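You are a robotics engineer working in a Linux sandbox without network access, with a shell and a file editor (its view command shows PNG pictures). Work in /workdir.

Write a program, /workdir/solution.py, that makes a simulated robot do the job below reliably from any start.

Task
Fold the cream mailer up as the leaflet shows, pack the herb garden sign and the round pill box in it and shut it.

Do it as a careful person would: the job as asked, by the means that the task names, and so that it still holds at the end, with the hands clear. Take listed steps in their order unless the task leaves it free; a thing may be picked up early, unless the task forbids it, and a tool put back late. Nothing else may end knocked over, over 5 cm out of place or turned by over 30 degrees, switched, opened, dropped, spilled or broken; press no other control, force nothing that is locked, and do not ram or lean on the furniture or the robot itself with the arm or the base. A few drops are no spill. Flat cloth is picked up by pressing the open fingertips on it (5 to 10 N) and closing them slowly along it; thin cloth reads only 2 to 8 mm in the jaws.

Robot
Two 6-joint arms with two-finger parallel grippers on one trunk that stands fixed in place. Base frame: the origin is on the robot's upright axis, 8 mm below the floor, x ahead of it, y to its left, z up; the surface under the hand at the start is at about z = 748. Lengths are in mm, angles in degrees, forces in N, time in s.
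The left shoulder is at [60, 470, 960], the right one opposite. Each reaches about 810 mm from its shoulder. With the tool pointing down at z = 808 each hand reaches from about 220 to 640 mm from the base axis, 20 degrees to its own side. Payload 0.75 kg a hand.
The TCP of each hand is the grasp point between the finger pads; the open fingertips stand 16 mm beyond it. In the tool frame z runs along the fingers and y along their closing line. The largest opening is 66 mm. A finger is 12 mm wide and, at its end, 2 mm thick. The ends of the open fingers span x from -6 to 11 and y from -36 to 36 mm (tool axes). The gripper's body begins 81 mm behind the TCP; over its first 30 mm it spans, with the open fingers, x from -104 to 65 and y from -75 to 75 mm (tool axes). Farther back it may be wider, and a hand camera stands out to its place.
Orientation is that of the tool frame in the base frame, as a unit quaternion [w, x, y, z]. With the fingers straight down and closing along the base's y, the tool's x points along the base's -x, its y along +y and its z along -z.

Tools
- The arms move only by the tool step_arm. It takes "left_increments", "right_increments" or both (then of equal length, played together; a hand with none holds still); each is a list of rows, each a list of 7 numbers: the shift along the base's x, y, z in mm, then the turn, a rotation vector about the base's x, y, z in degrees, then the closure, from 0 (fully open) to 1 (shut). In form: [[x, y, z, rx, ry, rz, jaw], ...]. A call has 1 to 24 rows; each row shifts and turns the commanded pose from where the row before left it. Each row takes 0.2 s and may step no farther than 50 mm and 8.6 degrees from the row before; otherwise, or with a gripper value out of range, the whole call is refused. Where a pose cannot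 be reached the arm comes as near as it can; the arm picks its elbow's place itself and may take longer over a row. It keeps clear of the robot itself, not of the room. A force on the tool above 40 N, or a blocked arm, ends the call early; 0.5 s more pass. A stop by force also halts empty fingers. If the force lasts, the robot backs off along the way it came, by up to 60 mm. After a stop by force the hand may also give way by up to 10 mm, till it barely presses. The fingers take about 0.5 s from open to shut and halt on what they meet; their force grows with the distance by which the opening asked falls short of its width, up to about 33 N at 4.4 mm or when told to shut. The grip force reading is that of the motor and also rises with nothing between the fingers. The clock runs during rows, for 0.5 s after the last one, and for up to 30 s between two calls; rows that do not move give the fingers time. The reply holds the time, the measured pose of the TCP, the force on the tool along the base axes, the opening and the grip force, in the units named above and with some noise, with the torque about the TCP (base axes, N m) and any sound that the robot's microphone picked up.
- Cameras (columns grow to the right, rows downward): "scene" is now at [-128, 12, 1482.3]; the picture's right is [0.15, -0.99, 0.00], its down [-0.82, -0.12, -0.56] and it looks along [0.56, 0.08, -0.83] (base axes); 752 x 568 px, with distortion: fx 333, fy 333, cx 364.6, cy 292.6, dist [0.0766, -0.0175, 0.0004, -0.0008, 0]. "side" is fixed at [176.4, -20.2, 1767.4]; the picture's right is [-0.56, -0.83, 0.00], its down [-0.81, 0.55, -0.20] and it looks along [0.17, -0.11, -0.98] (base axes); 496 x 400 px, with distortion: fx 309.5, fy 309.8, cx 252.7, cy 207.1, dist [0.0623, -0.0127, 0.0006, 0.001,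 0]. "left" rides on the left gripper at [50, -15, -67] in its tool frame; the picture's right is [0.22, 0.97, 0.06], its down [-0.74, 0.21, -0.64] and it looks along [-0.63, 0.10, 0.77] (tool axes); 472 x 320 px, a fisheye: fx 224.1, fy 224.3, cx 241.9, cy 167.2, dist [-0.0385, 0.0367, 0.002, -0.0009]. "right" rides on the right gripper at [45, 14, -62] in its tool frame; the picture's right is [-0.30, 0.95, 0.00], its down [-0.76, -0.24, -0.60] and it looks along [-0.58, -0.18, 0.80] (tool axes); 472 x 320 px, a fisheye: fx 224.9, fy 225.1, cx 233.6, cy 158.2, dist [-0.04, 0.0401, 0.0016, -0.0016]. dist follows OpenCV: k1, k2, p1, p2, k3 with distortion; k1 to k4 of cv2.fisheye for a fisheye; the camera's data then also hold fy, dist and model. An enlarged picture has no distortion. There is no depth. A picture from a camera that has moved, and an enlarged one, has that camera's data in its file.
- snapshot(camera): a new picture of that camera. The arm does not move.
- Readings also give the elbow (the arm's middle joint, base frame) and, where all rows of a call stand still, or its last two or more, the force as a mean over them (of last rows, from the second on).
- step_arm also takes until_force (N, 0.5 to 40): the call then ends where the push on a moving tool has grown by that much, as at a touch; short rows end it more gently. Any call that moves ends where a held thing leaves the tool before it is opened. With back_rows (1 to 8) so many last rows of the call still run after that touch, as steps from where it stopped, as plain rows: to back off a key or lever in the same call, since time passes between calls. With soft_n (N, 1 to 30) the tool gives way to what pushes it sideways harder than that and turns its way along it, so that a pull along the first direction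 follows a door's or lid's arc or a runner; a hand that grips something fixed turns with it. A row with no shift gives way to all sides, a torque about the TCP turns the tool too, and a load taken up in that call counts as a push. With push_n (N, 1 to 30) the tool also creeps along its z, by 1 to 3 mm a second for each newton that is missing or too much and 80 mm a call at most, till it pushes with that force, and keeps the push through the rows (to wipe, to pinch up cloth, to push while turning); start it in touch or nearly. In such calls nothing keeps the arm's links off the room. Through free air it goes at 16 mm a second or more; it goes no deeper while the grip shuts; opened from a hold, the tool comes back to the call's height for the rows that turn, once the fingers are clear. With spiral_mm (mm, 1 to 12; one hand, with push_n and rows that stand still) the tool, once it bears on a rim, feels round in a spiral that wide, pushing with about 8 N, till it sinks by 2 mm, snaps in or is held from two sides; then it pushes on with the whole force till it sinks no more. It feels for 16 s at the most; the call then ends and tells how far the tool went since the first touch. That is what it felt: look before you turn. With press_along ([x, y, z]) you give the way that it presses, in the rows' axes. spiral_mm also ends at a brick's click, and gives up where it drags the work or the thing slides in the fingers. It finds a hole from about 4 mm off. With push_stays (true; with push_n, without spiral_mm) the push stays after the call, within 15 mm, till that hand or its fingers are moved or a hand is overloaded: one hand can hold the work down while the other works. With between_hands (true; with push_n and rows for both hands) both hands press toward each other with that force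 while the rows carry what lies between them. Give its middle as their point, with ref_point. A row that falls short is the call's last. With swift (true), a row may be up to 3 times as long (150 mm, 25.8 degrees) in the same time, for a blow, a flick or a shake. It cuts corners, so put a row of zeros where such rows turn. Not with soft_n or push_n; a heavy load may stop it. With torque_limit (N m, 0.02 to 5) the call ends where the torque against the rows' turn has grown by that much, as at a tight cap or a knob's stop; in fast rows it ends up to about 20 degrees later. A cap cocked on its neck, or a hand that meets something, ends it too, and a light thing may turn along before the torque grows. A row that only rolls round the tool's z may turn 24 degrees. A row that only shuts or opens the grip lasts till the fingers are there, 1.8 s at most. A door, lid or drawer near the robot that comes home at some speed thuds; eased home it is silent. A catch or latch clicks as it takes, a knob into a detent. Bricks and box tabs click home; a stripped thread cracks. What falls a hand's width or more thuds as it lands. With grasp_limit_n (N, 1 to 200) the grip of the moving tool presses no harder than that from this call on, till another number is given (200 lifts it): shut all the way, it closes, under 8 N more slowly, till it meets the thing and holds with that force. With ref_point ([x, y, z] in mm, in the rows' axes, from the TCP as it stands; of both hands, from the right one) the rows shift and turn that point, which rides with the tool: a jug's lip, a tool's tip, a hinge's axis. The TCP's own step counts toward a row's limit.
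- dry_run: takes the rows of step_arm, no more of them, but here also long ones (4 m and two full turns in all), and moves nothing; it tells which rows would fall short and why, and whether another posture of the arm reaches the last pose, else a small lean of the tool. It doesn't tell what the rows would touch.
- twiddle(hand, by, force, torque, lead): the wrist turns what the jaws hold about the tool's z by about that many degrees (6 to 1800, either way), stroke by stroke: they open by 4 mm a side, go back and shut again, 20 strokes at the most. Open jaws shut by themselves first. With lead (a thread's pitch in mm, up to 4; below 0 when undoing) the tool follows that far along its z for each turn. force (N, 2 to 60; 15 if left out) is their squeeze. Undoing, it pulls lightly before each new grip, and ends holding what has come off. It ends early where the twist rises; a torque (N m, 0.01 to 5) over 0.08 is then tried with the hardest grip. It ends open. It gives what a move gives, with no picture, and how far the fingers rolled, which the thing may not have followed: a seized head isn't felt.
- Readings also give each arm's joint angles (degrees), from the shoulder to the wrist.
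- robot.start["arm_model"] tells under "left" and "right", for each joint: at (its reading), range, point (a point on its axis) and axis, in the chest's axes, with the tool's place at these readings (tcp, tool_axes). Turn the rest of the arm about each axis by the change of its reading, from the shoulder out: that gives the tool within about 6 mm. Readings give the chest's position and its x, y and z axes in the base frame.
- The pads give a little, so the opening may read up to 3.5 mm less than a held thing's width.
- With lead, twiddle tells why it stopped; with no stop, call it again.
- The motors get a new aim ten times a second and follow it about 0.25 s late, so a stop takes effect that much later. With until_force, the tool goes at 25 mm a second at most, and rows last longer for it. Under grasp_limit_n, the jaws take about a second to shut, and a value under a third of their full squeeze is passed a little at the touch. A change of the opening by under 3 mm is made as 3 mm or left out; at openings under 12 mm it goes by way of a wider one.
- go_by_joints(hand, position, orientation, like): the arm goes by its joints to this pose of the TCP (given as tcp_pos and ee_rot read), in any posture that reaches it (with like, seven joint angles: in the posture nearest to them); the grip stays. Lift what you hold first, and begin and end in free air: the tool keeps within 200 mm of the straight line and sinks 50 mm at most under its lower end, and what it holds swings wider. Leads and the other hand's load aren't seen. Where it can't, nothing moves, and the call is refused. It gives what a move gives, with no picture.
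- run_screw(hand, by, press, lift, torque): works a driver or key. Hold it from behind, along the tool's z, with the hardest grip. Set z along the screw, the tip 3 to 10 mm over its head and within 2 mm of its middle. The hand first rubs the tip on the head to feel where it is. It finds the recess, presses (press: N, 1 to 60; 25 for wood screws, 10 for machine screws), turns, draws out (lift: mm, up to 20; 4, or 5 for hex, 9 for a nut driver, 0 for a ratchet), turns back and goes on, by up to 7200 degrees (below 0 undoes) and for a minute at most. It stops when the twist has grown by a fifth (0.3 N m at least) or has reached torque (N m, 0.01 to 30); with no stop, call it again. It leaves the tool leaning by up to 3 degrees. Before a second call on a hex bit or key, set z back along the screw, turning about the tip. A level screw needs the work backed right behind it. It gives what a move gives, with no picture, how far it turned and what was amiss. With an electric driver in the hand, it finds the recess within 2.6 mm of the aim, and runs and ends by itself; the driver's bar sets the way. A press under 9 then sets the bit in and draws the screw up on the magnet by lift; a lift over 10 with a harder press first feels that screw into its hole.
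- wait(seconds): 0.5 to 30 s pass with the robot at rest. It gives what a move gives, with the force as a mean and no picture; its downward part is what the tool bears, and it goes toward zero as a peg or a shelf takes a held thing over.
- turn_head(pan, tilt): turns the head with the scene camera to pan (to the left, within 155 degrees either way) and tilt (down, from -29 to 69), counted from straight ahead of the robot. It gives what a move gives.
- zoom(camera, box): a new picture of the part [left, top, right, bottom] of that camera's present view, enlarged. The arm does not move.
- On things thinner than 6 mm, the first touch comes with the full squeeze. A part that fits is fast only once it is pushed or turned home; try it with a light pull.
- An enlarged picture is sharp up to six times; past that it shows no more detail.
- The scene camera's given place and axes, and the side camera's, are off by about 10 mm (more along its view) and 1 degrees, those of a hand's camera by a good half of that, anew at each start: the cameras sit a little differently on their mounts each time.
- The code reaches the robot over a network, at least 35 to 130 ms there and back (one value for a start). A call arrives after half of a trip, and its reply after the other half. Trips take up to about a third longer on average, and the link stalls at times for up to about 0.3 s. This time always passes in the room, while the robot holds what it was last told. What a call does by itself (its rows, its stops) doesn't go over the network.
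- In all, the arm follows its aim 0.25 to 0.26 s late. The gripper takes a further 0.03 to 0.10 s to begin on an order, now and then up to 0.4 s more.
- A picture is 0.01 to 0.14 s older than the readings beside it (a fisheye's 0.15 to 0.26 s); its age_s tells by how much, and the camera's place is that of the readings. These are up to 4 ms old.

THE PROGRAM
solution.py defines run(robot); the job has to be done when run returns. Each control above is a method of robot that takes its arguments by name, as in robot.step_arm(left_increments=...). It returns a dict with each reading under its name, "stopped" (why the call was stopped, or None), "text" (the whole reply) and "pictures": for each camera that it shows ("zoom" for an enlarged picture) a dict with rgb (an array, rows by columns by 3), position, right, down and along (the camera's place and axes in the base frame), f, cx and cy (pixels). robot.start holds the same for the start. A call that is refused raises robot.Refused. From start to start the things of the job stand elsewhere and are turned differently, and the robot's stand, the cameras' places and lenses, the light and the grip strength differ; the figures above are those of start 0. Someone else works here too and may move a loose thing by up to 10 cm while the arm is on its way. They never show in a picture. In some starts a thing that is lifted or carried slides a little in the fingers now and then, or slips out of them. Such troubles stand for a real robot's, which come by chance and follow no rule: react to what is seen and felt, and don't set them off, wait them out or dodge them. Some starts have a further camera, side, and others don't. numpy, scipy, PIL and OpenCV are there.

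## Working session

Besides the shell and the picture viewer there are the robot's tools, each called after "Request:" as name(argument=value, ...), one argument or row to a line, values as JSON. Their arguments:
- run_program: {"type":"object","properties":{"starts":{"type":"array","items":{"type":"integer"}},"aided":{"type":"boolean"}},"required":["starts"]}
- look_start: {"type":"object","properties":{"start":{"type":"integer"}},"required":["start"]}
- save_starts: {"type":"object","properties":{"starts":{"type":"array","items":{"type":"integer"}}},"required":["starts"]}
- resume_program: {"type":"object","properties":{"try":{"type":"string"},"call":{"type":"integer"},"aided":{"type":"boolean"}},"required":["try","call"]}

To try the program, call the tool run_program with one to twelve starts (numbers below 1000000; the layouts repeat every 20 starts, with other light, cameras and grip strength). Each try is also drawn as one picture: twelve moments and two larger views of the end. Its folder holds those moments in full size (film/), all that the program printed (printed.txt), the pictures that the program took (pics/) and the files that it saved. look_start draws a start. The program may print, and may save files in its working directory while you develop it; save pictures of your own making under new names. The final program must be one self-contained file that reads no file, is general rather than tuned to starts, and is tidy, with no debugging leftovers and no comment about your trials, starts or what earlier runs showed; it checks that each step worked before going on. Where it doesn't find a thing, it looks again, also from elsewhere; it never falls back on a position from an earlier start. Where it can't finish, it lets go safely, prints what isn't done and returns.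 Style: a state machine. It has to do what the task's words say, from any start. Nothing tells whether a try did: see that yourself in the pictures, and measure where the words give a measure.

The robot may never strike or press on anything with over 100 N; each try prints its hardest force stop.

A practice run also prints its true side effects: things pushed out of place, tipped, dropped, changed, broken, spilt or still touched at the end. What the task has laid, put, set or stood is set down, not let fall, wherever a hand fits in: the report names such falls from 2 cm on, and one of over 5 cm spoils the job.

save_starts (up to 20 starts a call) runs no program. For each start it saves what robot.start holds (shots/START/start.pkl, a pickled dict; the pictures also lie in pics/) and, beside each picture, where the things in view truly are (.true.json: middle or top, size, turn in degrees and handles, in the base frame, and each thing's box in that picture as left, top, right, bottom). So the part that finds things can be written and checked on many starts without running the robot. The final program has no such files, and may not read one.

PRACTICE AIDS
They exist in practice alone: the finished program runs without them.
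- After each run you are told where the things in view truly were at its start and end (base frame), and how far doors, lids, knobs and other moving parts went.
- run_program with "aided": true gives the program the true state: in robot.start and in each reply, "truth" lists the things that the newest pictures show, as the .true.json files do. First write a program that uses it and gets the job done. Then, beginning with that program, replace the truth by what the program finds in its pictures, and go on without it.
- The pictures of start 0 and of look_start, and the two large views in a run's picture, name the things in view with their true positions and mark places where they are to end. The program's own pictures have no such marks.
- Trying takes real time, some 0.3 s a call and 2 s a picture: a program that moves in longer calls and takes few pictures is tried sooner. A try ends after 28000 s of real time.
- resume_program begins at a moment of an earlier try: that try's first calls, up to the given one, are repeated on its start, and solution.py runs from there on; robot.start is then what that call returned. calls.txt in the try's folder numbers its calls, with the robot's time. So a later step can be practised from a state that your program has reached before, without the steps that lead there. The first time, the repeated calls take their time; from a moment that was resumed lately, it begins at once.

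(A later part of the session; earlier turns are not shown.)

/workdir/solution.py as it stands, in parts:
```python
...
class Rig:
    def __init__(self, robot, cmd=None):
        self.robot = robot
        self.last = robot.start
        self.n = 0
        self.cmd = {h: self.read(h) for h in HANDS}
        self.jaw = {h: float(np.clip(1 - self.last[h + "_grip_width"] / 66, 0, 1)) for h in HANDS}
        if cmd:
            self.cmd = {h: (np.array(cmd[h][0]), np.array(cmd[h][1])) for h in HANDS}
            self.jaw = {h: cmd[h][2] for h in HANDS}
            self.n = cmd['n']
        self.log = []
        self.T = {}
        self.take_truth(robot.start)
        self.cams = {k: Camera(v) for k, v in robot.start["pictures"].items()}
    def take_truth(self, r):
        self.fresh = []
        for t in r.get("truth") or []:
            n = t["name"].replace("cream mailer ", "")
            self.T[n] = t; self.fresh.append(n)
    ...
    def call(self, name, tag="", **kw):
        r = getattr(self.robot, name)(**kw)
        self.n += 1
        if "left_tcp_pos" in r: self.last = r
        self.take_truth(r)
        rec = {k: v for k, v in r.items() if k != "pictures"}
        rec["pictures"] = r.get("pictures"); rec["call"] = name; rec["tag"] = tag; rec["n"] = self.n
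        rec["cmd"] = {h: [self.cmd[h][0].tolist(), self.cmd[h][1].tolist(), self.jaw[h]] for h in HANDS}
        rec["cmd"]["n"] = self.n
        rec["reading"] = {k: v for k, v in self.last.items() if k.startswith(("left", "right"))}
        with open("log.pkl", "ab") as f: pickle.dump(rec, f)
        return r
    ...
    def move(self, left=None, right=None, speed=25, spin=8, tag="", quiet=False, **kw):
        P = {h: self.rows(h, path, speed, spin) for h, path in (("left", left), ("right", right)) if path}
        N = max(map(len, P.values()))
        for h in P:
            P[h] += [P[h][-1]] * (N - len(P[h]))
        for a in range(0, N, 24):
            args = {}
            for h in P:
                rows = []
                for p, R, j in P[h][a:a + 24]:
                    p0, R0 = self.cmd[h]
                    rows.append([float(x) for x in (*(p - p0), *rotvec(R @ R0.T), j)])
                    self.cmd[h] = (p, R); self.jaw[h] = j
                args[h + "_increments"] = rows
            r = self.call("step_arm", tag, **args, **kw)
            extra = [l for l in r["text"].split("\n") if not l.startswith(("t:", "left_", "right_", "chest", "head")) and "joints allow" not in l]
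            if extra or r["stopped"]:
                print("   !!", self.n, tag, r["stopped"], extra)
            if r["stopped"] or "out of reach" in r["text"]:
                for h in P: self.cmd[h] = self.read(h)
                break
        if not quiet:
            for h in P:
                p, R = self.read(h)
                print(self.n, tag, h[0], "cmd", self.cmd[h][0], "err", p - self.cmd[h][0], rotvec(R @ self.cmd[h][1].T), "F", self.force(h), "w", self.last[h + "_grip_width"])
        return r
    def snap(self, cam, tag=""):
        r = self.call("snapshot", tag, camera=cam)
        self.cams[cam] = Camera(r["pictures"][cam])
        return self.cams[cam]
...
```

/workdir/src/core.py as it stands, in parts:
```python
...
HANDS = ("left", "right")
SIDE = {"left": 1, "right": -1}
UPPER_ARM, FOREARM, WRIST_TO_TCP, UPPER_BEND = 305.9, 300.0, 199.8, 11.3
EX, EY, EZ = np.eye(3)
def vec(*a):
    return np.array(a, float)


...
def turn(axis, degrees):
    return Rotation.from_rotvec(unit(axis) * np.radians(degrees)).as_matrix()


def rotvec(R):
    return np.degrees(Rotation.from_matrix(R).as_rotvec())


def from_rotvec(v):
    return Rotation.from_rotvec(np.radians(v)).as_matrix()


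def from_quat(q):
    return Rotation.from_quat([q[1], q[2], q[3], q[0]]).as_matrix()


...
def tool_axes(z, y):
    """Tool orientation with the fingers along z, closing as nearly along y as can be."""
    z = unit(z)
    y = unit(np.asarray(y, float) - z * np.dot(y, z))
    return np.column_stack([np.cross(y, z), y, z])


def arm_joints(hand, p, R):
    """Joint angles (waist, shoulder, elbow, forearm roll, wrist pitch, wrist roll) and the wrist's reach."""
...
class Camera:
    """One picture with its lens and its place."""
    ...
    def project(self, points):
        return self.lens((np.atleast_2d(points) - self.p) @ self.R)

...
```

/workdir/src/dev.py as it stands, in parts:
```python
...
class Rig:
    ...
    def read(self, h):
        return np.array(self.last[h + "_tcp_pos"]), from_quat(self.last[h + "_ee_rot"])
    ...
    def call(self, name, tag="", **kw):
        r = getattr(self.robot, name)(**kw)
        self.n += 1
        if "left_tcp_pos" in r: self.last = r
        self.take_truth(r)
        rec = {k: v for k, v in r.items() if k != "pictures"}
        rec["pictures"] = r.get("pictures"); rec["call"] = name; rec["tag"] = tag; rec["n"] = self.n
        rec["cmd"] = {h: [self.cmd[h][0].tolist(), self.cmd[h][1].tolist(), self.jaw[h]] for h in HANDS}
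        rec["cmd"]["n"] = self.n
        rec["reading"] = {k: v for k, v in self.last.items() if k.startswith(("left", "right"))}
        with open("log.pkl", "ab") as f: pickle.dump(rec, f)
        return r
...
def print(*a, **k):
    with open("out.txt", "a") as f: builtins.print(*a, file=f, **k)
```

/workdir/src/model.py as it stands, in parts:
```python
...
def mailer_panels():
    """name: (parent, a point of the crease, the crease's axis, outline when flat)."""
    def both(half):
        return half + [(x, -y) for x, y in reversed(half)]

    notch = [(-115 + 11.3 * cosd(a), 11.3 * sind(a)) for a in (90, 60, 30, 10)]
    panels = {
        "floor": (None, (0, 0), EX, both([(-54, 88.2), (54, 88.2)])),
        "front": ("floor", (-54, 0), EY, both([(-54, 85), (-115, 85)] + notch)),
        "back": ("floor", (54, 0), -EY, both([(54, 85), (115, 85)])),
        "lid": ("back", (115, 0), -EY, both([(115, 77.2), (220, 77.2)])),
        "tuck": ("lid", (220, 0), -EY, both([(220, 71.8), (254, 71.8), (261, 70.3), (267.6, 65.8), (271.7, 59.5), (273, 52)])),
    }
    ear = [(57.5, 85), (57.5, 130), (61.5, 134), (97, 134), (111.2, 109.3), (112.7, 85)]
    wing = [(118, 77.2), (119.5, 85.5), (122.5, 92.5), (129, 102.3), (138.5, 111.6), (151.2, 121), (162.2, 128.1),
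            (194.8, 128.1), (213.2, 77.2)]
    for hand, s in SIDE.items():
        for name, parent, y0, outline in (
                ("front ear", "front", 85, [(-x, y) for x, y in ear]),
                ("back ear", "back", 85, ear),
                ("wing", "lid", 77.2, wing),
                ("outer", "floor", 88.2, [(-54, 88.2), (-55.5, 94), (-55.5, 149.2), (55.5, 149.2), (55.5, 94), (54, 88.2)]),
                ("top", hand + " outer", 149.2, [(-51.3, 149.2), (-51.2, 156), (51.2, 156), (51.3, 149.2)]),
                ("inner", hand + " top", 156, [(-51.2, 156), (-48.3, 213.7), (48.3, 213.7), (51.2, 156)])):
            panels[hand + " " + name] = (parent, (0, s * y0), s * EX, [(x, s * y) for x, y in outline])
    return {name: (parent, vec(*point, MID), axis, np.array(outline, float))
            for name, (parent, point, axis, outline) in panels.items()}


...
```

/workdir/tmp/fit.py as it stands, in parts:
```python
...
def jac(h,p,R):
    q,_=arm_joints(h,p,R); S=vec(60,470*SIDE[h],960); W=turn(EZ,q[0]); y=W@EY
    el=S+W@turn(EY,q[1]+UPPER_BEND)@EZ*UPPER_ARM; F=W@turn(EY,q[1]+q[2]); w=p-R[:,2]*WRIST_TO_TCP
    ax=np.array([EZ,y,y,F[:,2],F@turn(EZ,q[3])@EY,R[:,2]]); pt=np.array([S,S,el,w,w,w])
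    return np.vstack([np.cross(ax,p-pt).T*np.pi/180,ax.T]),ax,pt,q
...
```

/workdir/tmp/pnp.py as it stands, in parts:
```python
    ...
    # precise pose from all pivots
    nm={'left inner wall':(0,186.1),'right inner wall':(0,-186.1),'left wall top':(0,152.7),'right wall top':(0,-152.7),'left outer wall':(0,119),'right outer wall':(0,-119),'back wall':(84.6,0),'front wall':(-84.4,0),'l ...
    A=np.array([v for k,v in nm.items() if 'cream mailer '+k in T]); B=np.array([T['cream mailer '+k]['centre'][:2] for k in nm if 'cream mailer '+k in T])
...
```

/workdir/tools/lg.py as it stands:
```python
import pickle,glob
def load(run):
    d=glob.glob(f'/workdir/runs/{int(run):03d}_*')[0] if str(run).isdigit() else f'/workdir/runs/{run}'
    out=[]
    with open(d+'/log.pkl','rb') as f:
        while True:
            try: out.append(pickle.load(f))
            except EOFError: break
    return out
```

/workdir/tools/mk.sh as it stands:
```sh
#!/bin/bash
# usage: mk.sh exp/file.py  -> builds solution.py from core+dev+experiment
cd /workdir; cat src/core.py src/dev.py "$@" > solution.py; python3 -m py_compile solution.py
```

```bash
cd /workdir; python3 -c "import matplotlib" ; cat > tmp/g.py <<'E'
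import sys; sys.path[:0]=['/workdir/tools','/workdir/src']
from core import *; from lg import load
np.set_printoptions(precision=1,suppress=True,linewidth=200,sign=' ')
f=lambda v:' '.join('%5.1f'%x for x in v)
for r in load(6):
    h='right'; c=r['cmd'][h]
    if r['tag'] in 'mp' and r['n']>31 and r['n']%2: continue
    print(r['n'],r['tag'],f(np.array(c[0])-[350,-110,820]),'|',f(np.array(r[h+'_tcp_pos'])-c[0]),'|',f(rotvec(from_quat(r[h+'_ee_rot'])@np.array(c[1]).T)),'|',f(r[h+'_contact_force']))
E
python3 tmp/g.py
```

```text
1 go   0.0   0.0   0.0 |  -2.0  -1.9   6.0 |   0.7  -0.0  -0.3 |   0.4   0.7   2.0
2 zero   0.0   0.0   0.0 |  -2.0  -1.9   6.0 |   0.7  -0.0  -0.3 |   0.4   0.2   2.1
3 zero   0.0   0.0   0.0 |  -2.0  -1.9   6.0 |   0.7  -0.0  -0.3 |   0.1   0.1   1.6
4 tiny   0.0   0.0   0.1 |  -2.0  -1.9   5.9 |   0.7   0.1  -0.2 |   0.2   1.1   0.6
5 tiny   0.0   0.0   0.0 |  -2.0  -1.9   6.0 |   0.7   0.1  -0.2 |   0.5   0.3   1.7
6 tiny   0.0   0.0   0.1 |  -2.0  -1.9   5.9 |   0.7   0.1  -0.2 |   0.4   0.6   1.5
7 tiny   0.0   0.0   0.0 |  -2.0  -1.9   6.0 |   0.7   0.1  -0.2 |  -0.1   0.7   0.8
8 m   0.0   0.0  -1.5 |  -1.8  -2.0   5.8 |   0.7   0.1  -0.3 |   0.5   1.1   2.3
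9 m   0.0   0.0  -3.0 |  -1.5  -1.6   5.6 |   0.7  -0.0  -0.3 |   0.0  -0.1   1.8
10 m   0.0   0.0  -4.5 |  -1.2  -1.8   6.1 |   0.9  -0.1  -0.4 |   0.9  -0.2   0.6
11 m   0.0   0.0  -6.0 |  -1.0  -1.7   5.5 |   0.9  -0.1  -0.4 |   0.7   0.9   1.1
12 m   0.0   0.0  -7.5 |  -1.0  -1.7   5.8 |   0.9  -0.0  -0.4 |   0.9   0.2   1.1
13 m   0.0   0.0  -9.0 |  -1.2  -2.1   5.3 |   0.7   0.0  -0.5 |   1.2  -0.1   0.9
14 m   0.0   0.0 -10.5 |  -0.7  -1.9   4.8 |   0.7   0.0  -0.5 |   0.0   0.0   0.9
15 m   0.0   0.0 -12.0 |  -1.0  -1.8   5.4 |   0.7   0.0  -0.5 |   0.2   0.1   1.5
16 m   0.0   0.0 -13.5 |  -0.8  -1.8   5.3 |   0.7   0.0  -0.5 |   0.8  -0.3   1.1
17 m   0.0   0.0 -15.0 |  -0.7  -1.7   5.2 |   0.7   0.0  -0.5 |   0.4   0.2   1.3
18 m   0.0   0.0 -16.5 |  -0.7  -1.7   4.5 |   0.7   0.0  -0.5 |  -0.4  -0.1   0.5
19 m   0.0   0.0 -18.0 |  -0.7  -1.4   5.4 |   0.9  -0.1  -0.3 |   0.0   0.7   1.3
20 p   0.0   0.0 -16.5 |  -0.7  -1.4   3.6 |   0.9  -0.1  -0.3 |   0.7  -0.1   0.9
21 p   0.0   0.0 -15.0 |  -0.8  -2.1   1.7 |   0.6  -0.1  -0.0 |   0.9  -0.2  -0.8
22 p   0.0   0.0 -13.5 |  -1.8  -2.9  -0.5 |   0.5   0.2  -0.2 |   0.7   0.8  -0.8
23 p   0.0   0.0 -12.0 |  -2.0  -3.2  -2.2 |   0.3   0.3  -0.1 |   1.5   2.0  -1.7
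24 p   0.0   0.0 -10.5 |  -2.3  -3.4  -4.3 |   0.2   0.5  -0.3 |   1.1   1.2  -1.7
25 p   0.0   0.0  -9.0 |  -2.5  -3.7  -4.7 |   0.2   0.5  -0.3 |   2.0   1.6  -2.4
26 p   0.0   0.0  -7.5 |  -2.5  -3.8  -4.4 |   0.2   0.5  -0.3 |   2.0   1.8  -2.4
27 p   0.0   0.0  -6.0 |  -3.4  -4.1  -5.3 |   0.0   0.7  -0.3 |   1.6   1.9  -2.1
28 p   0.0   0.0  -4.5 |  -2.8  -4.0  -5.1 |   0.1   0.5  -0.2 |   1.2   1.3  -2.1
29 p   0.0   0.0  -3.0 |  -3.2  -4.0  -5.3 |   0.0   0.6  -0.2 |   2.1   1.8  -2.6
30 p   0.0   0.0  -1.5 |  -3.8  -4.1  -6.0 |  -0.1   0.8  -0.1 |   1.7   0.9  -2.4
31 p   0.0   0.0   0.0 |  -3.7  -4.2  -6.4 |  -0.1   0.8  -0.3 |   1.1   1.2  -0.9
32 m  -1.5   0.0   0.0 |  -1.8  -4.2  -5.2 |   0.0   0.7  -0.3 |   1.5   1.7  -2.0
34 m  -4.5   0.0   0.0 |  -0.8  -3.1  -3.8 |   0.2   0.6  -0.2 |   2.1   1.2  -1.5
36 m  -7.5   0.0   0.0 |  -0.9  -3.8  -4.6 |   0.2   0.9  -0.7 |   3.1   1.2  -0.6
38 m -10.5   0.0   0.0 |  -1.2  -4.6  -4.7 |   0.2   0.9  -0.7 |   2.4   2.0  -0.5
40 m -13.5   0.0   0.0 |  -1.1  -4.5  -3.8 |   0.2   0.9  -0.6 |   4.1   2.8  -1.8
42 m -16.5   0.0   0.0 |  -0.6  -4.3  -4.7 |   0.2   0.9  -0.6 |   2.0   2.1  -1.2
44 p -16.5   0.0   0.0 |  -3.2  -4.8  -4.7 |   0.0   0.8  -0.5 |   2.1   1.2  -2.2
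46 p -13.5   0.0   0.0 |  -7.2  -5.2  -4.8 |  -0.1   0.9  -0.1 |  -0.1   0.1  -1.5
48 p -10.5   0.0   0.0 |  -8.3  -4.8  -3.6 |   0.0   0.7   0.1 |  -1.3  -0.8  -1.5
50 p  -7.5   0.0   0.0 |  -6.8  -4.7  -1.2 |   0.2   0.4   0.1 |  -2.6  -3.1  -0.6
52 p  -4.5   0.0   0.0 |  -6.2  -4.2  -0.3 |   0.3   0.3   0.1 |  -3.1  -2.6   0.7
54 p  -1.5   0.0   0.0 |  -6.6  -4.2   0.4 |   0.3   0.3   0.1 |  -2.3  -1.9   0.2
56 m   0.0  -1.5   0.0 |  -5.3  -3.0   0.5 |   0.4   0.4  -0.2 |  -2.9  -1.7   1.3
58 m   0.0  -4.5   0.0 |  -4.1  -1.5   0.8 |   0.4   0.4  -0.2 |   1.1   0.5   0.4
60 m   0.0  -7.5   0.0 |  -3.4  -0.9  -0.5 |   0.4   0.4  -0.2 |   2.0   2.1  -0.5
62 m   0.0 -10.5   0.0 |  -3.8  -0.6  -1.8 |   0.3   0.5  -0.2 |   1.8   1.8  -1.3
64 m   0.0 -13.5   0.0 |  -4.0  -1.3  -3.6 |   0.2   0.6  -0.2 |   2.3   1.5  -1.7
66 m   0.0 -16.5   0.0 |  -4.7  -0.7  -3.7 |   0.2   0.8  -0.2 |   2.2   2.1  -2.3
68 p   0.0 -16.5   0.0 |  -4.4  -2.5  -3.1 |   0.2   0.8  -0.3 |   3.2   1.0  -2.6
70 p   0.0 -13.5   0.0 |  -4.5  -5.6  -3.3 |   0.1   0.8  -0.3 |  -0.3  -0.4  -1.0
72 p   0.0 -10.5   0.0 |  -5.5  -7.5  -3.2 |   0.0   0.9  -0.3 |  -0.7  -1.6  -0.1
74 p   0.0  -7.5   0.0 |  -5.2  -7.3  -1.6 |   0.2   0.8  -0.3 |  -1.3  -1.6  -0.3
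76 p   0.0  -4.5   0.0 |  -4.8  -6.5   0.5 |   0.3   0.5  -0.3 |  -2.8  -1.8   2.5
78 p   0.0  -1.5   0.0 |  -5.1  -6.2   1.2 |   0.4   0.5  -0.3 |  -2.7  -2.8   0.4
80 M2   0.0   0.0 -30.0 |  -4.3  -6.4   2.3 |   0.3   0.6  -0.4 |  -1.8  -1.3   1.7
81 zero   0.0   0.0 -30.0 |  -4.2  -6.3   2.1 |   0.3   0.6  -0.5 |  -1.9  -1.5   2.5
82 P2   0.0   0.0   0.0 |  -5.6  -8.1  -8.5 |  -0.3   1.1  -0.5 |  -0.6  -0.3  -1.7
83 M2 -30.0   0.0   0.0 |  -0.7  -4.5  -4.1 |   0.2   0.8  -0.5 |   2.8   1.8  -1.3
84 zero -30.0   0.0   0.0 |  -0.8  -4.8  -4.1 |   0.2   0.8  -0.6 |   2.7   2.4  -1.3
85 P2   0.0   0.0   0.0 |  -7.3  -4.1  -0.3 |   0.3   0.3  -0.0 |  -3.1  -2.9   0.9
86 M2   0.0 -30.0   0.0 |  -3.9  -1.5  -4.8 |   0.2   0.7  -0.3 |   2.7   2.0  -1.0
87 zero   0.0 -30.0   0.0 |  -4.2  -1.6  -4.6 |   0.2   0.7  -0.3 |   2.9   2.6  -1.3
88 P2   0.0   0.0   0.0 |  -5.3  -6.8   0.2 |   0.4   0.5  -0.2 |  -1.8  -1.4   1.3
89 M5   0.0   0.0 -30.0 |  -3.9  -5.8   2.0 |   0.3   0.6  -0.7 |  -1.4  -1.9   2.1
90 zero   0.0   0.0 -30.0 |  -3.9  -5.7   1.9 |   0.4   0.5  -0.6 |  -1.3  -1.5   0.2
91 P5   0.0   0.0   0.0 |  -5.9  -7.2  -8.8 |  -0.3   1.3  -0.3 |  -0.8  -0.9  -2.3
92 M5 -30.0   0.0   0.0 |  -0.6  -3.3  -3.2 |   0.1   0.8  -0.6 |   2.3   1.9  -2.0
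93 zero -30.0   0.0   0.0 |  -0.6  -3.4  -3.3 |   0.1   0.8  -0.7 |   1.5   1.3  -1.7
94 P5   0.0   0.0   0.0 |  -6.3  -4.3   0.5 |   0.3   0.3  -0.0 |  -3.8  -2.5   1.0
95 M5   0.0 -30.0   0.0 |  -2.7  -0.1  -3.2 |   0.2   0.7  -0.3 |   2.4   1.7  -1.5
96 zero   0.0 -30.0   0.0 |  -2.8  -0.1  -3.2 |   0.2   0.7  -0.3 |   2.9   2.2  -0.8
97 P5   0.0   0.0   0.0 |  -4.3  -5.4   0.1 |   0.4   0.6  -0.3 |  -2.9  -1.5   0.7
98 M20   0.0   0.0 -30.0 |  -2.3  -4.3   4.1 |   0.6   0.3  -0.6 |  -0.6  -0.6   1.2
99 zero   0.0   0.0 -30.0 |  -2.3  -4.3   4.0 |   0.6   0.3  -0.6 |  -0.5   0.1   1.0
100 P20   0.0   0.0   0.0 |  -5.4  -6.8  -8.6 |  -0.3   1.0  -0.3 |  -0.1   0.6  -2.8
101 M20 -30.0   0.0   0.0 |  -1.7  -4.8  -2.8 |   0.1   0.8  -0.7 |   2.6   2.0  -1.9
102 zero -30.0   0.0   0.0 |  -1.7  -4.8  -2.8 |   0.1   0.8  -0.7 |   2.8   3.2  -2.4
103 P20   0.0   0.0   0.0 |  -7.7  -4.4   0.6 |   0.3   0.3   0.1 |  -3.0  -2.5   0.9
104 M20   0.0 -30.0   0.0 |  -4.0  -2.1  -3.3 |   0.2   0.7  -0.3 |   2.1   1.8  -1.3
105 zero   0.0 -30.0   0.0 |  -4.1  -2.2  -3.3 |   0.2   0.7  -0.3 |   2.6   2.0  -1.5
106 P20   0.0   0.0   0.0 |  -4.5  -6.4   0.4 |   0.4   0.5  -0.3 |  -2.1  -2.1   0.8
108 zero   0.0   0.0   0.0 |  -4.4  -6.4   0.4 |   0.4   0.5  -0.3 |  -1.8  -1.6   0.7Traceback (most recent call last):
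  File "<string>", line 1, in <module>
    import matplotlib
ModuleNotFoundError: No module named 'matplotlib'
```

```bash
cd /workdir; sed -i 's/rec\["call"\] = name;/rec["call"] = name; rec["args"] = kw;/' src/dev.py; cat > tmp/fit3.py <<'E'
import sys; sys.path[:0]=['/workdir/tools']
exec(open('/workdir/tmp/fit.py').read().split("if __name__")[0])
from lg import load
def grav(h,p,R):
    J,ax,pt,q=jac(h,p,R)
    coms=[((pt[1]+pt[2])/2,0.9,1),((pt[2]+pt[3])/2,0.75,2),(p-R[:,2]*105-R[:,0]*12,0.75,5)]
    return np.array([sum(np.cross(c-pt[j],-EZ*9.81*m)@ax[j] for c,m,k in coms if j<=k) for j in range(6)])/1000
for run in ['006_start6','005_start6','005_start16','005_start3']:
  L=[r for r in load(run) if r['call']=='step_arm']
  for h in HANDS:
    seq=[];prev=None
    for r in L:
        p,R=np.array(r['cmd'][h][0]),np.array(r['cmd'][h][1])
        if prev is None: prev=(p+vec(0,0,50),R)
        if np.allclose(p,prev[0]) and np.allclose(R,prev[1]): continue
        rv=rotvec(R@prev[1].T); n=int(max(1,np.linalg.norm(p-prev[0])/8,np.linalg.norm(rv)/4))
        qs=[arm_joints(h,prev[0]+(p-prev[0])*i/n,from_rotvec(rv*i/n)@prev[1])[0] for i in range(1,n+1)]
        pr,Rr=np.array(r[h+'_tcp_pos']),from_quat(r[h+'_ee_rot'])
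        seq.append((np.array(qs),grav(h,p,R),jac(h,p,R)[0],np.r_[pr-p,rotvec(Rr@R.T)],r['tag'])); prev=(p,R)
    def f(x):
        q=seq[0][0][0]; o=[]
        for qs,tg,J,e,_ in seq:
            d=np.abs(x[:6])+x[6:12]*abs(tg); b=x[12:18]*tg
            for qc in qs: q=np.clip(q,qc+b-d,qc+b+d)
            o.append((J@(q-qc)+x[18:24]-e)*[1,1,1,3,3,3])
        return np.r_[np.ravel(o[1:]),x[6:18]*3,x[18:]/5]
    r=least_squares(f,np.r_[[.3,.6,.5,.2,.2,.2],np.zeros(18)],loss='soft_l1'); e=r.fun[:-18].reshape(-1,6)
    print(run,h,'rms',np.sqrt((e**2).mean(0)),'\n   ',r.x[:6],r.x[6:12],r.x[12:18],r.x[18:])
    if run=='005_start16' and h=='right':
        for s,ee in zip(seq[1:],e): print(s[4],ee.round(1))
E
python3 tmp/fit3.py
```

```text
006_start6 left rms [1.57 0.52 0.9  0.32 0.38 0.41] 
    [ 0.25 -0.   -0.   -0.01  0.07 -0.11] [ 0.    0.1   0.11 -0.05  0.13  0.  ] [ 0.   -0.04  0.29  0.05  0.01 -0.  ] [ 0.02  0.03  0.35 -0.32  1.39 -0.67]
006_start6 right rms [0.5  0.61 0.62 0.24 0.25 0.28] 
    [ 0.26 -0.    0.21  0.05  0.1   0.23] [-0.    0.1   0.1  -0.    0.02  0.  ] [-0.   -0.05  0.38 -0.03  0.03  0.  ] [ 0.16 -0.56  0.25  0.62  0.12 -0.26]
005_start6 left rms [0.93 1.09 1.59 1.35 1.95 0.95] 
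    [ 0.23 -0.   -0.01  0.3   0.08  0.25] [-0.    0.1   0.12 -0.21 -0.06 -0.  ] [-0.    0.13  0.03  0.02  0.82  0.02] [-0.9   0.47  3.17 -0.52  0.62 -0.21]
005_start6 right rms [1.15 1.19 1.74 1.76 1.86 0.91] 
    [0.21 0.   0.62 0.15 0.13 0.33] [ 0.    0.09 -0.02  0.07  0.02  0.01] [-0.    0.04  0.22  0.21 -0.13 -0.01] [ 0.39 -1.41  1.06 -0.01  1.3   0.42]
005_start16 left rms [0.8  0.86 0.86 1.74 1.67 1.16] 
    [ 0.23  0.39  0.74  0.29 -0.    0.36] [-0.    0.05 -0.11 -0.22  0.43  0.  ] [0.   0.19 0.09 0.12 0.2  0.04] [-0.59 -0.23  8.04 -0.93  0.3  -0.22]
005_start16 right rms [1.34 1.52 2.01 1.46 2.29 0.85] 
    [ 0.26 -0.    0.51  0.15  0.19  0.3 ] [-0.    0.09  0.02  0.01  0.01  0.  ] [-0.    0.06  0.13  0.08  0.08  0.01] [ 0.04 -0.19  0.26  0.26  1.13  0.21]
pose [ 1.9  0.4 -0.9 -1.1  3.   1.6]
step [ 1.8 -0.4 -0.7 -1.1  3.2  0.7]
step [ 1.1 -0.4 -1.3 -1.2  3.5  0.6]
step [ 1.6 -1.1  0.4 -1.   3.   0.6]
step [ 0.5 -0.2  1.3 -0.8  3.1  0.9]
step [ 0.2  0.8  1.4 -0.4  3.   1.1]
step [ 0.7 -1.2  0.5 -1.2  3.   0.8]
pose [ 0.9  0.9  1.1 -1.   0.3 -0.4]
pose [ 0.6 -1.3  0.2 -1.7  1.5 -0.1]
pose [ 2.  -1.  -0.1 -0.3 -0.2  0.1]
pose [-2.2  2.7  0.3  1.4 -2.8 -0.6]
step [-3.4  2.1 -1.6  0.6 -1.4 -0.3]
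step [-2.8  2.2 -1.5  0.9 -1.9 -0.8]
step [ 0.7 -0.5 -0.5  1.2 -2.  -2. ]
step [ 1.  -0.6  0.6  1.3 -2.4 -1.5]
step [-0.2  0.9  0.9  1.2 -2.1 -1.4]
step [ 0.7 -1.3  0.1  1.3 -2.5 -1.6]
pose [ 0.8  1.8 -0.3  0.2  4.5  0.3]
pose [ 0.   2.7  0.7 -0.   2.9  1.9]
pose [-0.7  0.9 -0.8  2.6 -2.   0.4]
pose [ 0.8  2.4  0.9  1.7 -3.1  0.5]
step [-0.6  2.7  0.1  2.6 -2.6  0.2]
step [ 0.6  3.5  0.1  2.9 -3.1  0.4]
step [ 0.8 -0.5 -2.7  2.2 -2.3 -0.1]
step [-1.  -0.4 -3.6  1.7 -1.7 -0.4]
step [-2.   0.9 -3.3  1.6 -2.  -0. ]
step [-1.1 -0.3 -3.4  1.6 -2.2 -0.1]
pose [-1.9  1.6  1.1 -1.1  1.6  1.3]
pose [-1.7  1.1  6.8  0.7 -0.2 -0.3]
pose [-0.6  0.6  1.8 -1.   0.  -0.5]
pose [ 0.2  1.   0.  -0.8 -0.1 -0.7]
step [-0.   0.1 -2.5 -1.4 -0.1 -0.2]
step [ 0.2  0.9 -1.1 -1.1 -0.8 -0.4]
step [-0.2 -1.  -2.7 -1.6  0.  -1.2]
step [-1.5  0.5 -2.  -1.4 -0.2  0.2]
step [-2.7 -0.5 -2.8 -2.   0.7  0. ]
step [-1.  -1.5 -2.7 -1.9  0.1 -0.4]
pose [ 0.4 -0.5  0.7  1.9 -2.   0.1]
 [-0.5 -3.9 -3.8 -1.7  4.   0.4]
005_start3 left rms [0.91 1.11 1.44 1.06 2.5  1.32] 
    [ 0.23 -0.    0.44  0.18  0.1   0.28] [-0.    0.1   0.01 -0.05  0.2  -0.  ] [-0.    0.06  0.23 -0.03  0.99  0.05] [-0.23  0.5   1.79 -0.79 -0.03  0.03]
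005_start3 right rms [1.17 1.14 1.69 1.26 2.66 1.13] 
    [0.2  0.51 0.5  0.12 0.12 0.25] [-0.    0.02  0.01  0.   -0.02  0.  ] [0.   0.06 0.19 0.   0.05 0.  ] [ 0.03 -0.08  0.02  0.3   0.18  0.15]
```

```bash
cd /workdir; python3 - <<'E'
s=open('tmp/fit3.py').read()
s=s.replace("r['tag'])); prev","R)); prev").replace("+x[18:24]-e","+np.r_[x[18:21],_@x[21:24]]-e").replace("print(s[4],ee.round(1))","print(ee.round(1)[:3],end=' ')")
open('tmp/fit3.py','w').write(s)
E
python3 tmp/fit3.py; python3 - <<'E'
import pickle
exec(open('/workdir/src/core.py').read())
for s in (6,16,3):
    st=pickle.load(open(f'/workdir/shots/{s}/start.pkl','rb'))
    for h in HANDS: print(s,h,st[h+'_tcp_pos'],rotvec(from_quat(st[h+'_ee_rot']).T@tool_axes(-EZ,EY)).round(2))
E
```

```text
006_start6 left rms [1.57 0.52 0.9  0.32 0.38 0.41] 
    [ 0.25 -0.    0.   -0.01  0.07 -0.11] [-0.    0.1   0.11 -0.05  0.13 -0.  ] [ 0.   -0.04  0.29  0.05  0.01  0.  ] [ 0.02  0.03  0.35  1.52 -0.32 -0.25]
006_start6 right rms [0.5  0.61 0.62 0.24 0.25 0.28] 
    [ 0.26 -0.    0.21  0.05  0.1   0.23] [-0.    0.1   0.1  -0.    0.02  0.  ] [ 0.   -0.05  0.38 -0.03  0.03  0.  ] [ 0.16 -0.56  0.25 -0.62 -0.06  0.28]
005_start6 left rms [0.77 1.12 1.06 0.47 0.48 0.53] 
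    [0.22 0.05 0.33 0.17 0.11 0.28] [-0.    0.1   0.03 -0.07 -0.01  0.  ] [-0.    0.17  0.17  0.37  0.05 -0.03] [ 0.83 -1.48  8.64  0.83 -0.99  0.02]
005_start6 right rms [1.03 1.11 1.15 0.53 0.43 0.61] 
    [0.2  0.56 0.77 0.17 0.15 0.35] [ 0.    0.03 -0.08  0.13 -0.09 -0.01] [-0.    0.19  0.17  0.26 -0.52 -0.02] [ 1.17 -0.38  9.93 -1.16 -0.72 -0.08]
005_start16 left rms [0.83 0.86 0.85 0.52 0.5  0.59] 
    [0.23 0.39 0.66 0.23 0.01 0.31] [ 0.    0.05 -0.08 -0.14  0.23  0.  ] [0.   0.19 0.12 0.47 0.12 0.03] [-0.39 -0.58  8.41  1.03 -0.69  0.01]
005_start16 right rms [1.29 1.52 1.96 1.13 0.94 0.61] 
    [0.25 0.   0.44 0.19 0.13 0.37] [-0.    0.09  0.04  0.04  0.09 -0.  ] [-0.    0.07  0.13 -0.11  0.76  0.01] [ 0.38 -0.15  0.79 -1.25 -0.44  0.23]
[ 1.5  0.1 -1.4] [ 1.4 -0.7 -1.1] [ 0.6 -0.8 -1.8] [ 1.2 -1.7 -0.2] [ 0.1 -0.6  0.8] [-0.4  0.6  0.9] [ 0.5 -1.8 -0. ] [0.5 0.5 0.4] [ 0.1 -1.8 -0.1] [ 1.7 -1.6 -0.4] [-2.2  2.5  0.2] [-3.1  2.  -1.6] [-2.9  2.3 -1.5] [ 0.6 -0.4 -0.5] [ 1.1 -0.6  0.5] [-0.1  1.3  0.9] [ 0.9 -1.4 -0.1] [ 0.5  1.5 -0.6] [0.  2.4 0.6] [-1.   0.8 -0.9] [0.8 2.2 0.8] [-0.7  2.3 -0.1] [ 0.3  3.  -0.2] [ 0.6 -0.9 -3. ] [-1.3 -0.6 -3.8] [-2.4  0.7 -3.5] [-1.1 -0.8 -3.7] [-1.7  1.1  0.8] [-1.8  0.9  6.3] [-1.   0.3  1.6] [0.  0.8 0. ] [ 0.1 -0.2 -2.4] [-0.1  0.8 -1. ] [-0.3 -1.  -2.4] [-1.6  0.5 -1.8] [-2.6 -0.2 -2.5] [-0.9 -1.7 -2.6] [ 0.2 -0.8  0.5] [-0.5 -4.2 -3.4] 005_start3 left rms [0.94 1.07 1.11 0.57 0.61 0.48] 
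    [0.23 0.53 0.34 0.21 0.11 0.35] [ 0.    0.02  0.05 -0.03  0.08  0.  ] [0.   0.14 0.21 0.38 0.65 0.  ] [ 0.23  0.04  5.97  0.69 -1.26 -0.02]
005_start3 right rms [1.16 1.1  1.38 1.01 0.88 0.52] 
    [0.2  0.   0.39 0.14 0.09 0.32] [-0.    0.09  0.03  0.06  0.02  0.01] [ 0.    0.08  0.17  0.09  0.75 -0.04] [ 0.63 -0.09  1.22 -1.   -0.46  0.12]
6 left [380.4, 170.5, 975.1] [ 0.8  -1.03 -0.23]
6 right [269.0, -104.8, 1067.1] [-1.26 -0.69  0.34]
16 left [325.6, 136.5, 1002.8] [ 1.03 -0.8  -0.23]
16 right [327.4, -131.6, 1018.1] [-1.15 -0.92  0.34]
3 left [424.8, 291.6, 1033.2] [ 0.46 -1.15 -0.23]
3 right [331.3, -120.3, 997.1] [-1.15 -0.92  0.34]
```

```bash
cd /workdir
cat > src/arm.py <<'E'


# ----------------------------------------------------------------------------
# The arms: where the hand truly is, and what to command to get it somewhere.
# ----------------------------------------------------------------------------

DOWN = tool_axes(-EZ, EY)
JOINT_PLAY = vec(0.22, 0.0, 0.46, 0.14, 0.11, 0.28)
JOINT_PLAY_PER_NM = vec(0, 0.095, 0, 0, 0, 0)
JOINT_SAG_PER_NM = vec(0, 0.17, 0.17, 0.3, 0.2, 0)
JOINT_FLEX_PER_NM = vec(0, 0, 0.3, 1.5, 0, 0)


def arm_statics(hand, p, R):
    """Joint angles, the Jacobian (mm and degrees per degree) and each joint's load from gravity (N m)."""
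    q, _ = arm_joints(hand, p, R)
    shoulder = vec(60, 470 * SIDE[hand], 960)
    waist = turn(EZ, q[0])
    across = waist @ EY
    elbow = shoulder + waist @ turn(EY, q[1] + UPPER_BEND) @ EZ * UPPER_ARM
    forearm = waist @ turn(EY, q[1] + q[2])
    wrist = p - R[:, 2] * WRIST_TO_TCP
    axes = np.array([EZ, across, across, forearm[:, 2], forearm @ turn(EZ, q[3]) @ EY, R[:, 2]])
    points = np.array([shoulder, shoulder, elbow, wrist, wrist, wrist])
    load = np.zeros(6)
    for centre, mass, joints in (((shoulder + elbow) / 2, 0.9, 2), ((elbow + wrist) / 2, 0.75, 3),
                                 (p - R @ vec(12, 0, 105), 0.75, 6)):
        load[:joints] += (np.cross(centre - points, -EZ * 0.00981 * mass) * axes).sum(1)[:joints]
    return q, np.vstack([np.radians(np.cross(axes, p - points).T), axes.T]), load


class Arm:
    def __init__(self, hand, reading):
        self.hand = hand
        self.offsets = np.zeros(6)
        self.flex = JOINT_FLEX_PER_NM.copy()
        self.shift = np.zeros(3)
        self.mount = np.zeros(6)
        self.lead = np.zeros(6)
        self.bias = np.zeros(6)
        self.jaw = 0.0
        self.take(reading)
        self.restart()
        self.command = (self.command[0], DOWN if np.linalg.norm(rotvec(self.read[1] @ DOWN.T)) < 3 else self.command[1])

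    def take(self, reading):
        self.read = (np.array(reading[self.hand + "_tcp_pos"], float), from_quat(reading[self.hand + "_ee_rot"]))
        self.force = np.array(reading[self.hand + "_contact_force"], float)
        self.width = float(reading[self.hand + "_grip_width"])

    def restart(self):
        """Go on from where the hand is, as after a stop."""
        self.aim = self.pose
        self.joints = arm_joints(self.hand, *self.read)[0]
        self.lead = np.zeros(6)
        self.command = self.command_for(*self.aim)

    def to_true(self, p, R):
        _, J, load = arm_statics(self.hand, p, R)
        e = J @ (self.offsets + self.flex * load)
        return p + e[:3] + self.shift, from_rotvec(e[3:]) @ R

    def to_read(self, p, R):
        pr, Rr = p, R
        for _ in range(2):
            pt, Rt = self.to_true(pr, Rr)
            pr, Rr = pr + p - pt, R @ Rt.T @ Rr
        return pr, Rr

    @property
    def pose(self):
        return self.to_true(*self.read)

    def command_for(self, p, R):
        """The command that brings the hand to a true pose: it leads each joint by its friction and its sag."""
        p, R = self.to_read(p, R)
        q, J, load = arm_statics(self.hand, p, R)
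        self.lead = np.clip(self.lead + ((q - self.joints + 180) % 360 - 180) / 0.06, -1, 1)
        self.joints = q
        e = J @ (self.lead * (JOINT_PLAY + JOINT_PLAY_PER_NM * abs(load)) - JOINT_SAG_PER_NM * load)
        return p + e[:3] - self.bias[:3], from_rotvec(e[3:]) @ R @ from_rotvec(-self.bias[3:])

    def row_to(self, p, R, jaw):
        pc, Rc = self.command_for(p, R)
        shift, spin = pc - self.command[0], rotvec(Rc @ self.command[1].T)
        shift *= min(1, 49.5 / max(np.linalg.norm(shift), 1e-9))
        spin *= min(1, 8.5 / max(np.linalg.norm(spin), 1e-9))
        self.command = (self.command[0] + shift, from_rotvec(spin) @ self.command[1])
        self.aim, self.jaw = (p, R), jaw
        return [float(x) for x in (*shift, *spin, jaw)]

    def miss(self):
        p, R = self.pose
        return np.r_[p - self.aim[0], rotvec(self.aim[1].T @ R)]

    def learn(self, gain=0.7):
        """After a move through free air: take up what the model of the joints leaves over."""
        self.bias += gain * self.miss()
E
cat > src/dev.py <<'E'

import pickle, time, json, builtins
np.set_printoptions(precision=1, suppress=True, linewidth=200)
TIP = vec(3.5, 0, 16)
def print(*a, **k):
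    with open("out.txt", "a") as f: builtins.print(*a, file=f, **k)

class Rig:
    def __init__(self, robot, state=None):
        self.robot = robot
        self.last = robot.start
        self.T = {}
        self.cams = {}
        if state is None:
            self.n = 0
            self.arms = {h: Arm(h, robot.start) for h in HANDS}
            self.cams = {k: Camera(v) for k, v in robot.start["pictures"].items()}
            self.V = {}
        else:
            self.n = state['n']; self.V = state['V']; self.T = state['T']; self.last = state['reading']
            self.arms = {h: Arm(h, self.last) for h in HANDS}
            for h in HANDS: self.arms[h].__dict__.update(state[h])
            self.cams = {'scene': Camera(dict(state['scene'], rgb=np.zeros(state['scene']['rgb'], np.uint8)))}
        self.scene = state['scene'] if state else dict(robot.start['pictures']['scene'], rgb=robot.start['pictures']['scene']['rgb'].shape)
        self.take_truth(robot.start)
    def take_truth(self, r):
        self.fresh = []
        for t in r.get("truth") or []:
            n = t["name"].replace("cream mailer ", "")
            self.T[n] = t; self.fresh.append(n)
    def call(self, name, tag="", log=True, **kw):
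        r = getattr(self.robot, name)(**kw)
        self.n += 1
        if "left_tcp_pos" in r:
            self.last = r
            for a in self.arms.values(): a.take(r)
        self.take_truth(r)
        if log: self.log(r, name, tag, kw)
        return r
    def log(self, r, name, tag, kw):
        rec = dict(r)
        rec["call"] = name; rec["args"] = kw; rec["tag"] = tag; rec["n"] = self.n
        rec["reading"] = {k: v for k, v in self.last.items() if k.startswith(("left", "right"))}
        rec["state"] = dict(n=self.n, V=self.V, T=self.T, reading=rec['reading'], scene=self.scene, **{h: self.arms[h].__dict__ for h in HANDS})
        with open("log.pkl", "ab") as f: pickle.dump(rec, f)
    def frame(self):
        m = self.T['cream mailer']
        self.V['C'] = vec(*m['centre'][:2], self.V['C'][2]); self.V['M'] = turn(EZ, m['yaw'] + 90)
    def W(self, tip, R, jaw=None, at=TIP):
        """mailer-frame pose of a tool point -> waypoint"""
        R = self.V['M'] @ R
        return self.V['C'] + self.V['M'] @ np.asarray(tip, float) - R @ at, R, jaw
    def tip(self, h, at=TIP):
        p, R = self.arms[h].pose
        return (p + R @ at - self.V['C']) @ self.V['M']
    def rows(self, h, path, speed, spin):
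        out = []
        p0, R0 = self.arms[h].aim; j0 = self.arms[h].jaw
        for p, R, j in path:
            p = p0 if p is None else np.asarray(p, float); R = R0 if R is None else R; j = j0 if j is None else j
            rv = rotvec(R @ R0.T)
            n = int(max(1, np.ceil(np.linalg.norm(p - p0) / speed - 1e-6), np.ceil(np.linalg.norm(rv) / spin - 1e-6)))
            for i in range(1, n + 1):
                out.append((p0 + (p - p0) * i / n, from_rotvec(rv * i / n) @ R0, j))
            p0, R0, j0 = p, R, j
        return out
    def move(self, left=None, right=None, speed=25, spin=7, tag="", free=(), at=TIP, **kw):
        P = {h: self.rows(h, path, speed, spin) for h, path in (("left", left), ("right", right)) if path}
        N = max(map(len, P.values()))
        for h in P:
            P[h] += [P[h][-1]] * (N - len(P[h]))
        for a in range(0, N, 24):
            args = {h + "_increments": [self.arms[h].row_to(*w) for w in P[h][a:a + 24]] for h in P}
            r = self.call("step_arm", tag, False, **args, **kw)
            extra = [l for l in r["text"].split("\n") if not l.startswith(("t:", "left_", "right_", "chest", "head")) and "joints allow" not in l]
            if extra or r["stopped"]:
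                print("   !!", self.n, tag, r["stopped"], extra)
            stop = r["stopped"] or "out of reach" in r["text"]
            if stop or a + 24 >= N:
                for h in P:
                    A = self.arms[h]
                    print(self.n, tag, h[0], "tip", self.tip(h, at), "miss", A.miss(), "F", A.force, "w", A.width)
                    if stop: A.restart()
                    elif free is True or h in free: A.learn()
            self.log(r, "step_arm", tag, dict(args, **kw))
            if stop: break
        return r
    def snap(self, cam, tag=""):
        r = self.call("snapshot", tag, camera=cam)
        self.cams[cam] = Camera(r["pictures"][cam])
        return self.cams[cam]
    def zoom(self, point, half, tag=""):
        point = self.V['C'] + self.V['M'] @ np.asarray(point, float)
        c = self.cams['scene']
        u, v = c.project(point)[0]
        H, W = c.rgb.shape[:2]
        s = half * c.f[0] / ((np.asarray(point) - c.p) @ c.R[:, 2])
        a = s * W / H
        u = np.clip(u, a, W - a); v = np.clip(v, s, H - s)
        r = self.call("zoom", tag, camera='scene', box=[float(x) for x in (u - a, v - s, u + a, v + s)])
        self.angles(tag)
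        return Camera(r["pictures"]["zoom"])
    def angles(self, tag=""):
        ab = lambda n: n.replace('left ','L').replace('right ','R').replace(' wall','').replace('wall ','').replace('lid wing','wing').replace('front ear','fear').replace('back ear','bear').replace(' flap','')
        m = self.T.get("cream mailer", {})
        print("   ==", self.n, tag, "M", m.get("centre"), m.get("yaw"), m.get("tilt"), "" if "cream mailer" in self.fresh else "(old)", " ".join("%s=%.0f" % (ab(n), self.T[n]["now"]) for n in sorted(set(self.fresh)) if abs(self.T[n].get("now",0))>0.4))
E
cat > tools/mk.py <<'E'
# mk.py exp/file.py [run call]  -> solution.py (with STATE of that call embedded, for resume)
import sys,pickle,base64,zlib
sys.path.insert(0,'/workdir/tools'); from lg import load
s=''.join(open('/workdir/src/'+f).read() for f in('core.py','model.py','arm.py','dev.py'))
if len(sys.argv)>2:
    st=[r for r in load(sys.argv[2]) if r['n']==int(sys.argv[3])][0]['state']
    s+='\nimport base64,zlib\nSTATE=pickle.loads(zlib.decompress(base64.b64decode(%r)))\n'%base64.b64encode(zlib.compress(pickle.dumps(st)))
else: s+='\nSTATE=None\n'
s+=open('/workdir/exp/common.py').read()+open(sys.argv[1]).read()
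compile(s,'solution.py','exec'); open('/workdir/solution.py','w').write(s)
E
rm tools/mk.sh
cat > exp/common.py <<'E'

CAL6={'left':[-5.06,4.11,1.83,-0.42,-0.57,0.11,1.24,-0.19,0.33,-3.3,-0.71,0.9,1.99,-0.49,3.,0.,0.,0.19,1.23,-0.05,-0.25],
'right':[8.88,2.9,-9.71,-0.82,-0.58,0.3,0.96,0.24,-0.71,-2.09,-1.94,2.07,-1.41,6.88,-2.39,0.,-0.19,0.71,1.36,0.26,0.18]}
def setup(robot):
    g=Rig(robot,STATE)
    if STATE is None:
        for h in HANDS:
            x=np.array(CAL6[h]); a=g.arms[h]; a.mount,a.offsets,a.shift,a.flex=x[:6],x[6:12],x[12:15],x[15:21]; a.aim=a.pose
        g.V['C']=vec(364.1,23.9,745.3); g.V['M']=turn(EZ,-0.87)
    return g
def ori(az,tilt,yaw):
    """fingers lean by tilt so that they point toward azimuth az; yaw = turn about vertical before leaning."""
    return turn(turn(EZ,az)@EY,-tilt)@turn(EZ,yaw)@DOWN
E
cat > exp/e4.py <<'E'

def run(robot):
    g=setup(robot); W=g.W
    RL=ori(-90,20,-90); RR=ori(90,45,0); lo=TIP+vec(0,-34,0)
    g.move(left=[W([0,20,150],RL,1)],right=[W([0,-230,150],RR,0,lo)],free=True,tag='go')
    g.move(left=[W([0,20,20],RL,1)],right=[W([0,-230,20],RR,0,lo)],free=True,tag='go')
    g.move(left=[W([0,20,12],RL,1)],right=[W([0,-230,10],RR,0,lo)],free=True,tag='go',speed=4)
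    for z in (6,3,0,-3,-6,-10):
        g.move(left=[W([0,20,z],RL,1)],tag='press',speed=2)
    for z in (4,2,0,-2,-4):
        g.move(right=[W([0,-230,z],RR,0,lo)],tag='press',speed=2,at=lo)
    g.zoom([0,-200,10],50,'touch'); g.snap('right','touch')
    for y in (-220,-216,-213,-210,-206,-200):
        g.move(right=[W([0,y,-4],RR,0,lo)],tag='push',speed=2,at=lo)
        g.zoom([0,-200,10],50,'push')
    for z in (3,8,15,25):
        g.move(right=[W([0,-200,z],RR,0,lo)],tag='lift',speed=2,at=lo)
        g.zoom([0,-180,10],80,'lift')
    g.snap('right','lift')
    g.move(right=[W([0,-250,25],RR,0,lo)],tag='away',speed=10,at=lo)
    g.zoom([0,-180,10],80,'away')
E
python3 tools/mk.py exp/e4.py
```

```text
(no output)
```

Request:
run_program(
  starts=[6],
  aided=true,
)

```text
start 6: the program ran to its end; ended at 33 s after 39 calls; force stops 0; side effects: om is still touched; picture: runs/007_start6/film.png
truly, at the start (base frame, mm): cream mailer middle [364.0, 24.0, 747.0], turned -91.0 degrees; herb garden sign middle [541.0, -395.0, 753.0], turned -17.0 degrees; cream mailer inside top [368.0, 24.0, 748.0], turned -91.0 degrees; round pill box middle [308.0, 338.0, 753.0], turned 50.0 degrees; cream mailer left wall top middle [366.0, 177.0, 747.0], turned to 0.0 degrees (shut 90.0, open 0.0); cream mailer left outer wall middle [366.0, 143.0, 747.0], turned to -0.0 degrees (shut 90.0, open 0.0); cream mailer left inner wall middle [367.0, 210.0, 747.0], turned to 0.0 degrees (shut 90.0, open 0.0); cream mailer left back ear middle [449.0, 131.0, 747.0], turned to 0.0 degrees (shut 90.0, open 0.0); cream mailer left front ear middle [283.0, 134.0, 747.0], turned to -0.0 degrees (shut 90.0, open 0.0); cream mailer left lid wing middle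 [533.0, 121.0, 747.0], turned to 0.0 degrees (shut 90.0, open 0.0); cream mailer back wall middle [449.0, 23.0, 747.0], turned to -0.0 degrees (shut 90.0, open 0.0); cream mailer front wall middle [280.0, 25.0, 747.0], turned to 0.0 degrees (shut 90.0, open 0.0); cream mailer lid middle [532.0, 21.0, 747.0], turned to -0.0 degrees (shut 90.0, open 0.0); cream mailer right front ear middle [279.0, -84.0, 747.0], turned to -0.0 degrees (shut 90.0, open 0.0); cream mailer right outer wall middle [362.0, -95.0, 747.0], turned to -0.0 degrees (shut 90.0, open 0.0); cream mailer right wall top middle [362.0, -129.0, 747.0], turned to 0.0 degrees (shut 90.0, open 0.0)
truly, at the end (base frame, mm): cream mailer middle [374.0, 23.0, 747.0], turned -91.0 degrees; herb garden sign middle [541.0, -395.0, 753.0], turned -17.0 degrees; cream mailer inside top [378.0, 23.0, 748.0], turned -91.0 degrees; round pill box middle [308.0, 338.0, 753.0], turned 50.0 degrees; cream mailer right inner wall middle [372.0, -163.0, 747.0], turned to 0.7 degrees (shut 90.0, open 0.0); cream mailer front wall middle [290.0, 24.0, 747.0], turned to 0.0 degrees (shut 90.0, open 0.0); cream mailer back wall middle [459.0, 22.0, 747.0], turned to 0.0 degrees (shut 90.0, open 0.0); cream mailer right wall top middle [373.0, -130.0, 747.0], turned to 0.7 degrees (shut 90.0, open 0.0); cream mailer left outer wall middle [375.0, 142.0, 747.0], turned to 0.2 degrees (shut 90.0, open 0.0); cream mailer left front ear middle [292.0, 132.0, 747.0], turned to 0.0 degrees (shut 90.0, open 0.0); cream mailer left back ear middle [458.0, 131.0, 747.0], turned to 0.0 degrees (shut 90.0, open 0.0); cream mailer right outer wall middle [373.0, -96.0, 747.0], turned to -0.0 degrees (shut 90.0, open 0.0); cream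 mailer left wall top middle [376.0, 176.0, 747.0], turned to -0.0 degrees (shut 90.0, open 0.0); cream mailer right front ear middle [290.0, -85.0, 747.0], turned to 0.0 degrees (shut 90.0, open 0.0); cream mailer right back ear middle [456.0, -87.0, 747.0], turned to 0.0 degrees (shut 90.0, open 0.0); cream mailer left inner wall middle [376.0, 209.0, 747.0], turned to -0.0 degrees (shut 90.0, open 0.0)
truly, parts that move: cream mailer left wall top turns from 90 (shut) to 0 (open) degrees: 0 at the start, 0 to 0 on the way, -0 at the end; cream mailer left outer wall turns from 90 (shut) to 0 (open) degrees: -0 at the start, -0 to 0.2 on the way, 0.2 at the end; cream mailer left inner wall turns from 90 (shut) to 0 (open) degrees: 0 at the start, 0 to 0 on the way, -0 at the end; cream mailer left back ear turns from 90 (shut) to 0 (open) degrees: 0 at the start, 0 to 0 on the way, 0 at the end; cream mailer left front ear turns from 90 (shut) to 0 (open) degrees: -0 at the start, -0 to -0 on the way, 0 at the end; cream mailer left lid wing turns from 90 (shut) to 0 (open) degrees: 0 at the start, 0 to 0 on the way, 0 at the end; cream mailer back wall turns from 90 (shut) to 0 (open) degrees: -0 at the start, -0 to -0 on the way, 0 at the end; cream mailer front wall turns from 90 (shut) to 0 (open) degrees: 0 at the start, 0 to 0 on the way, 0 at the end
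```

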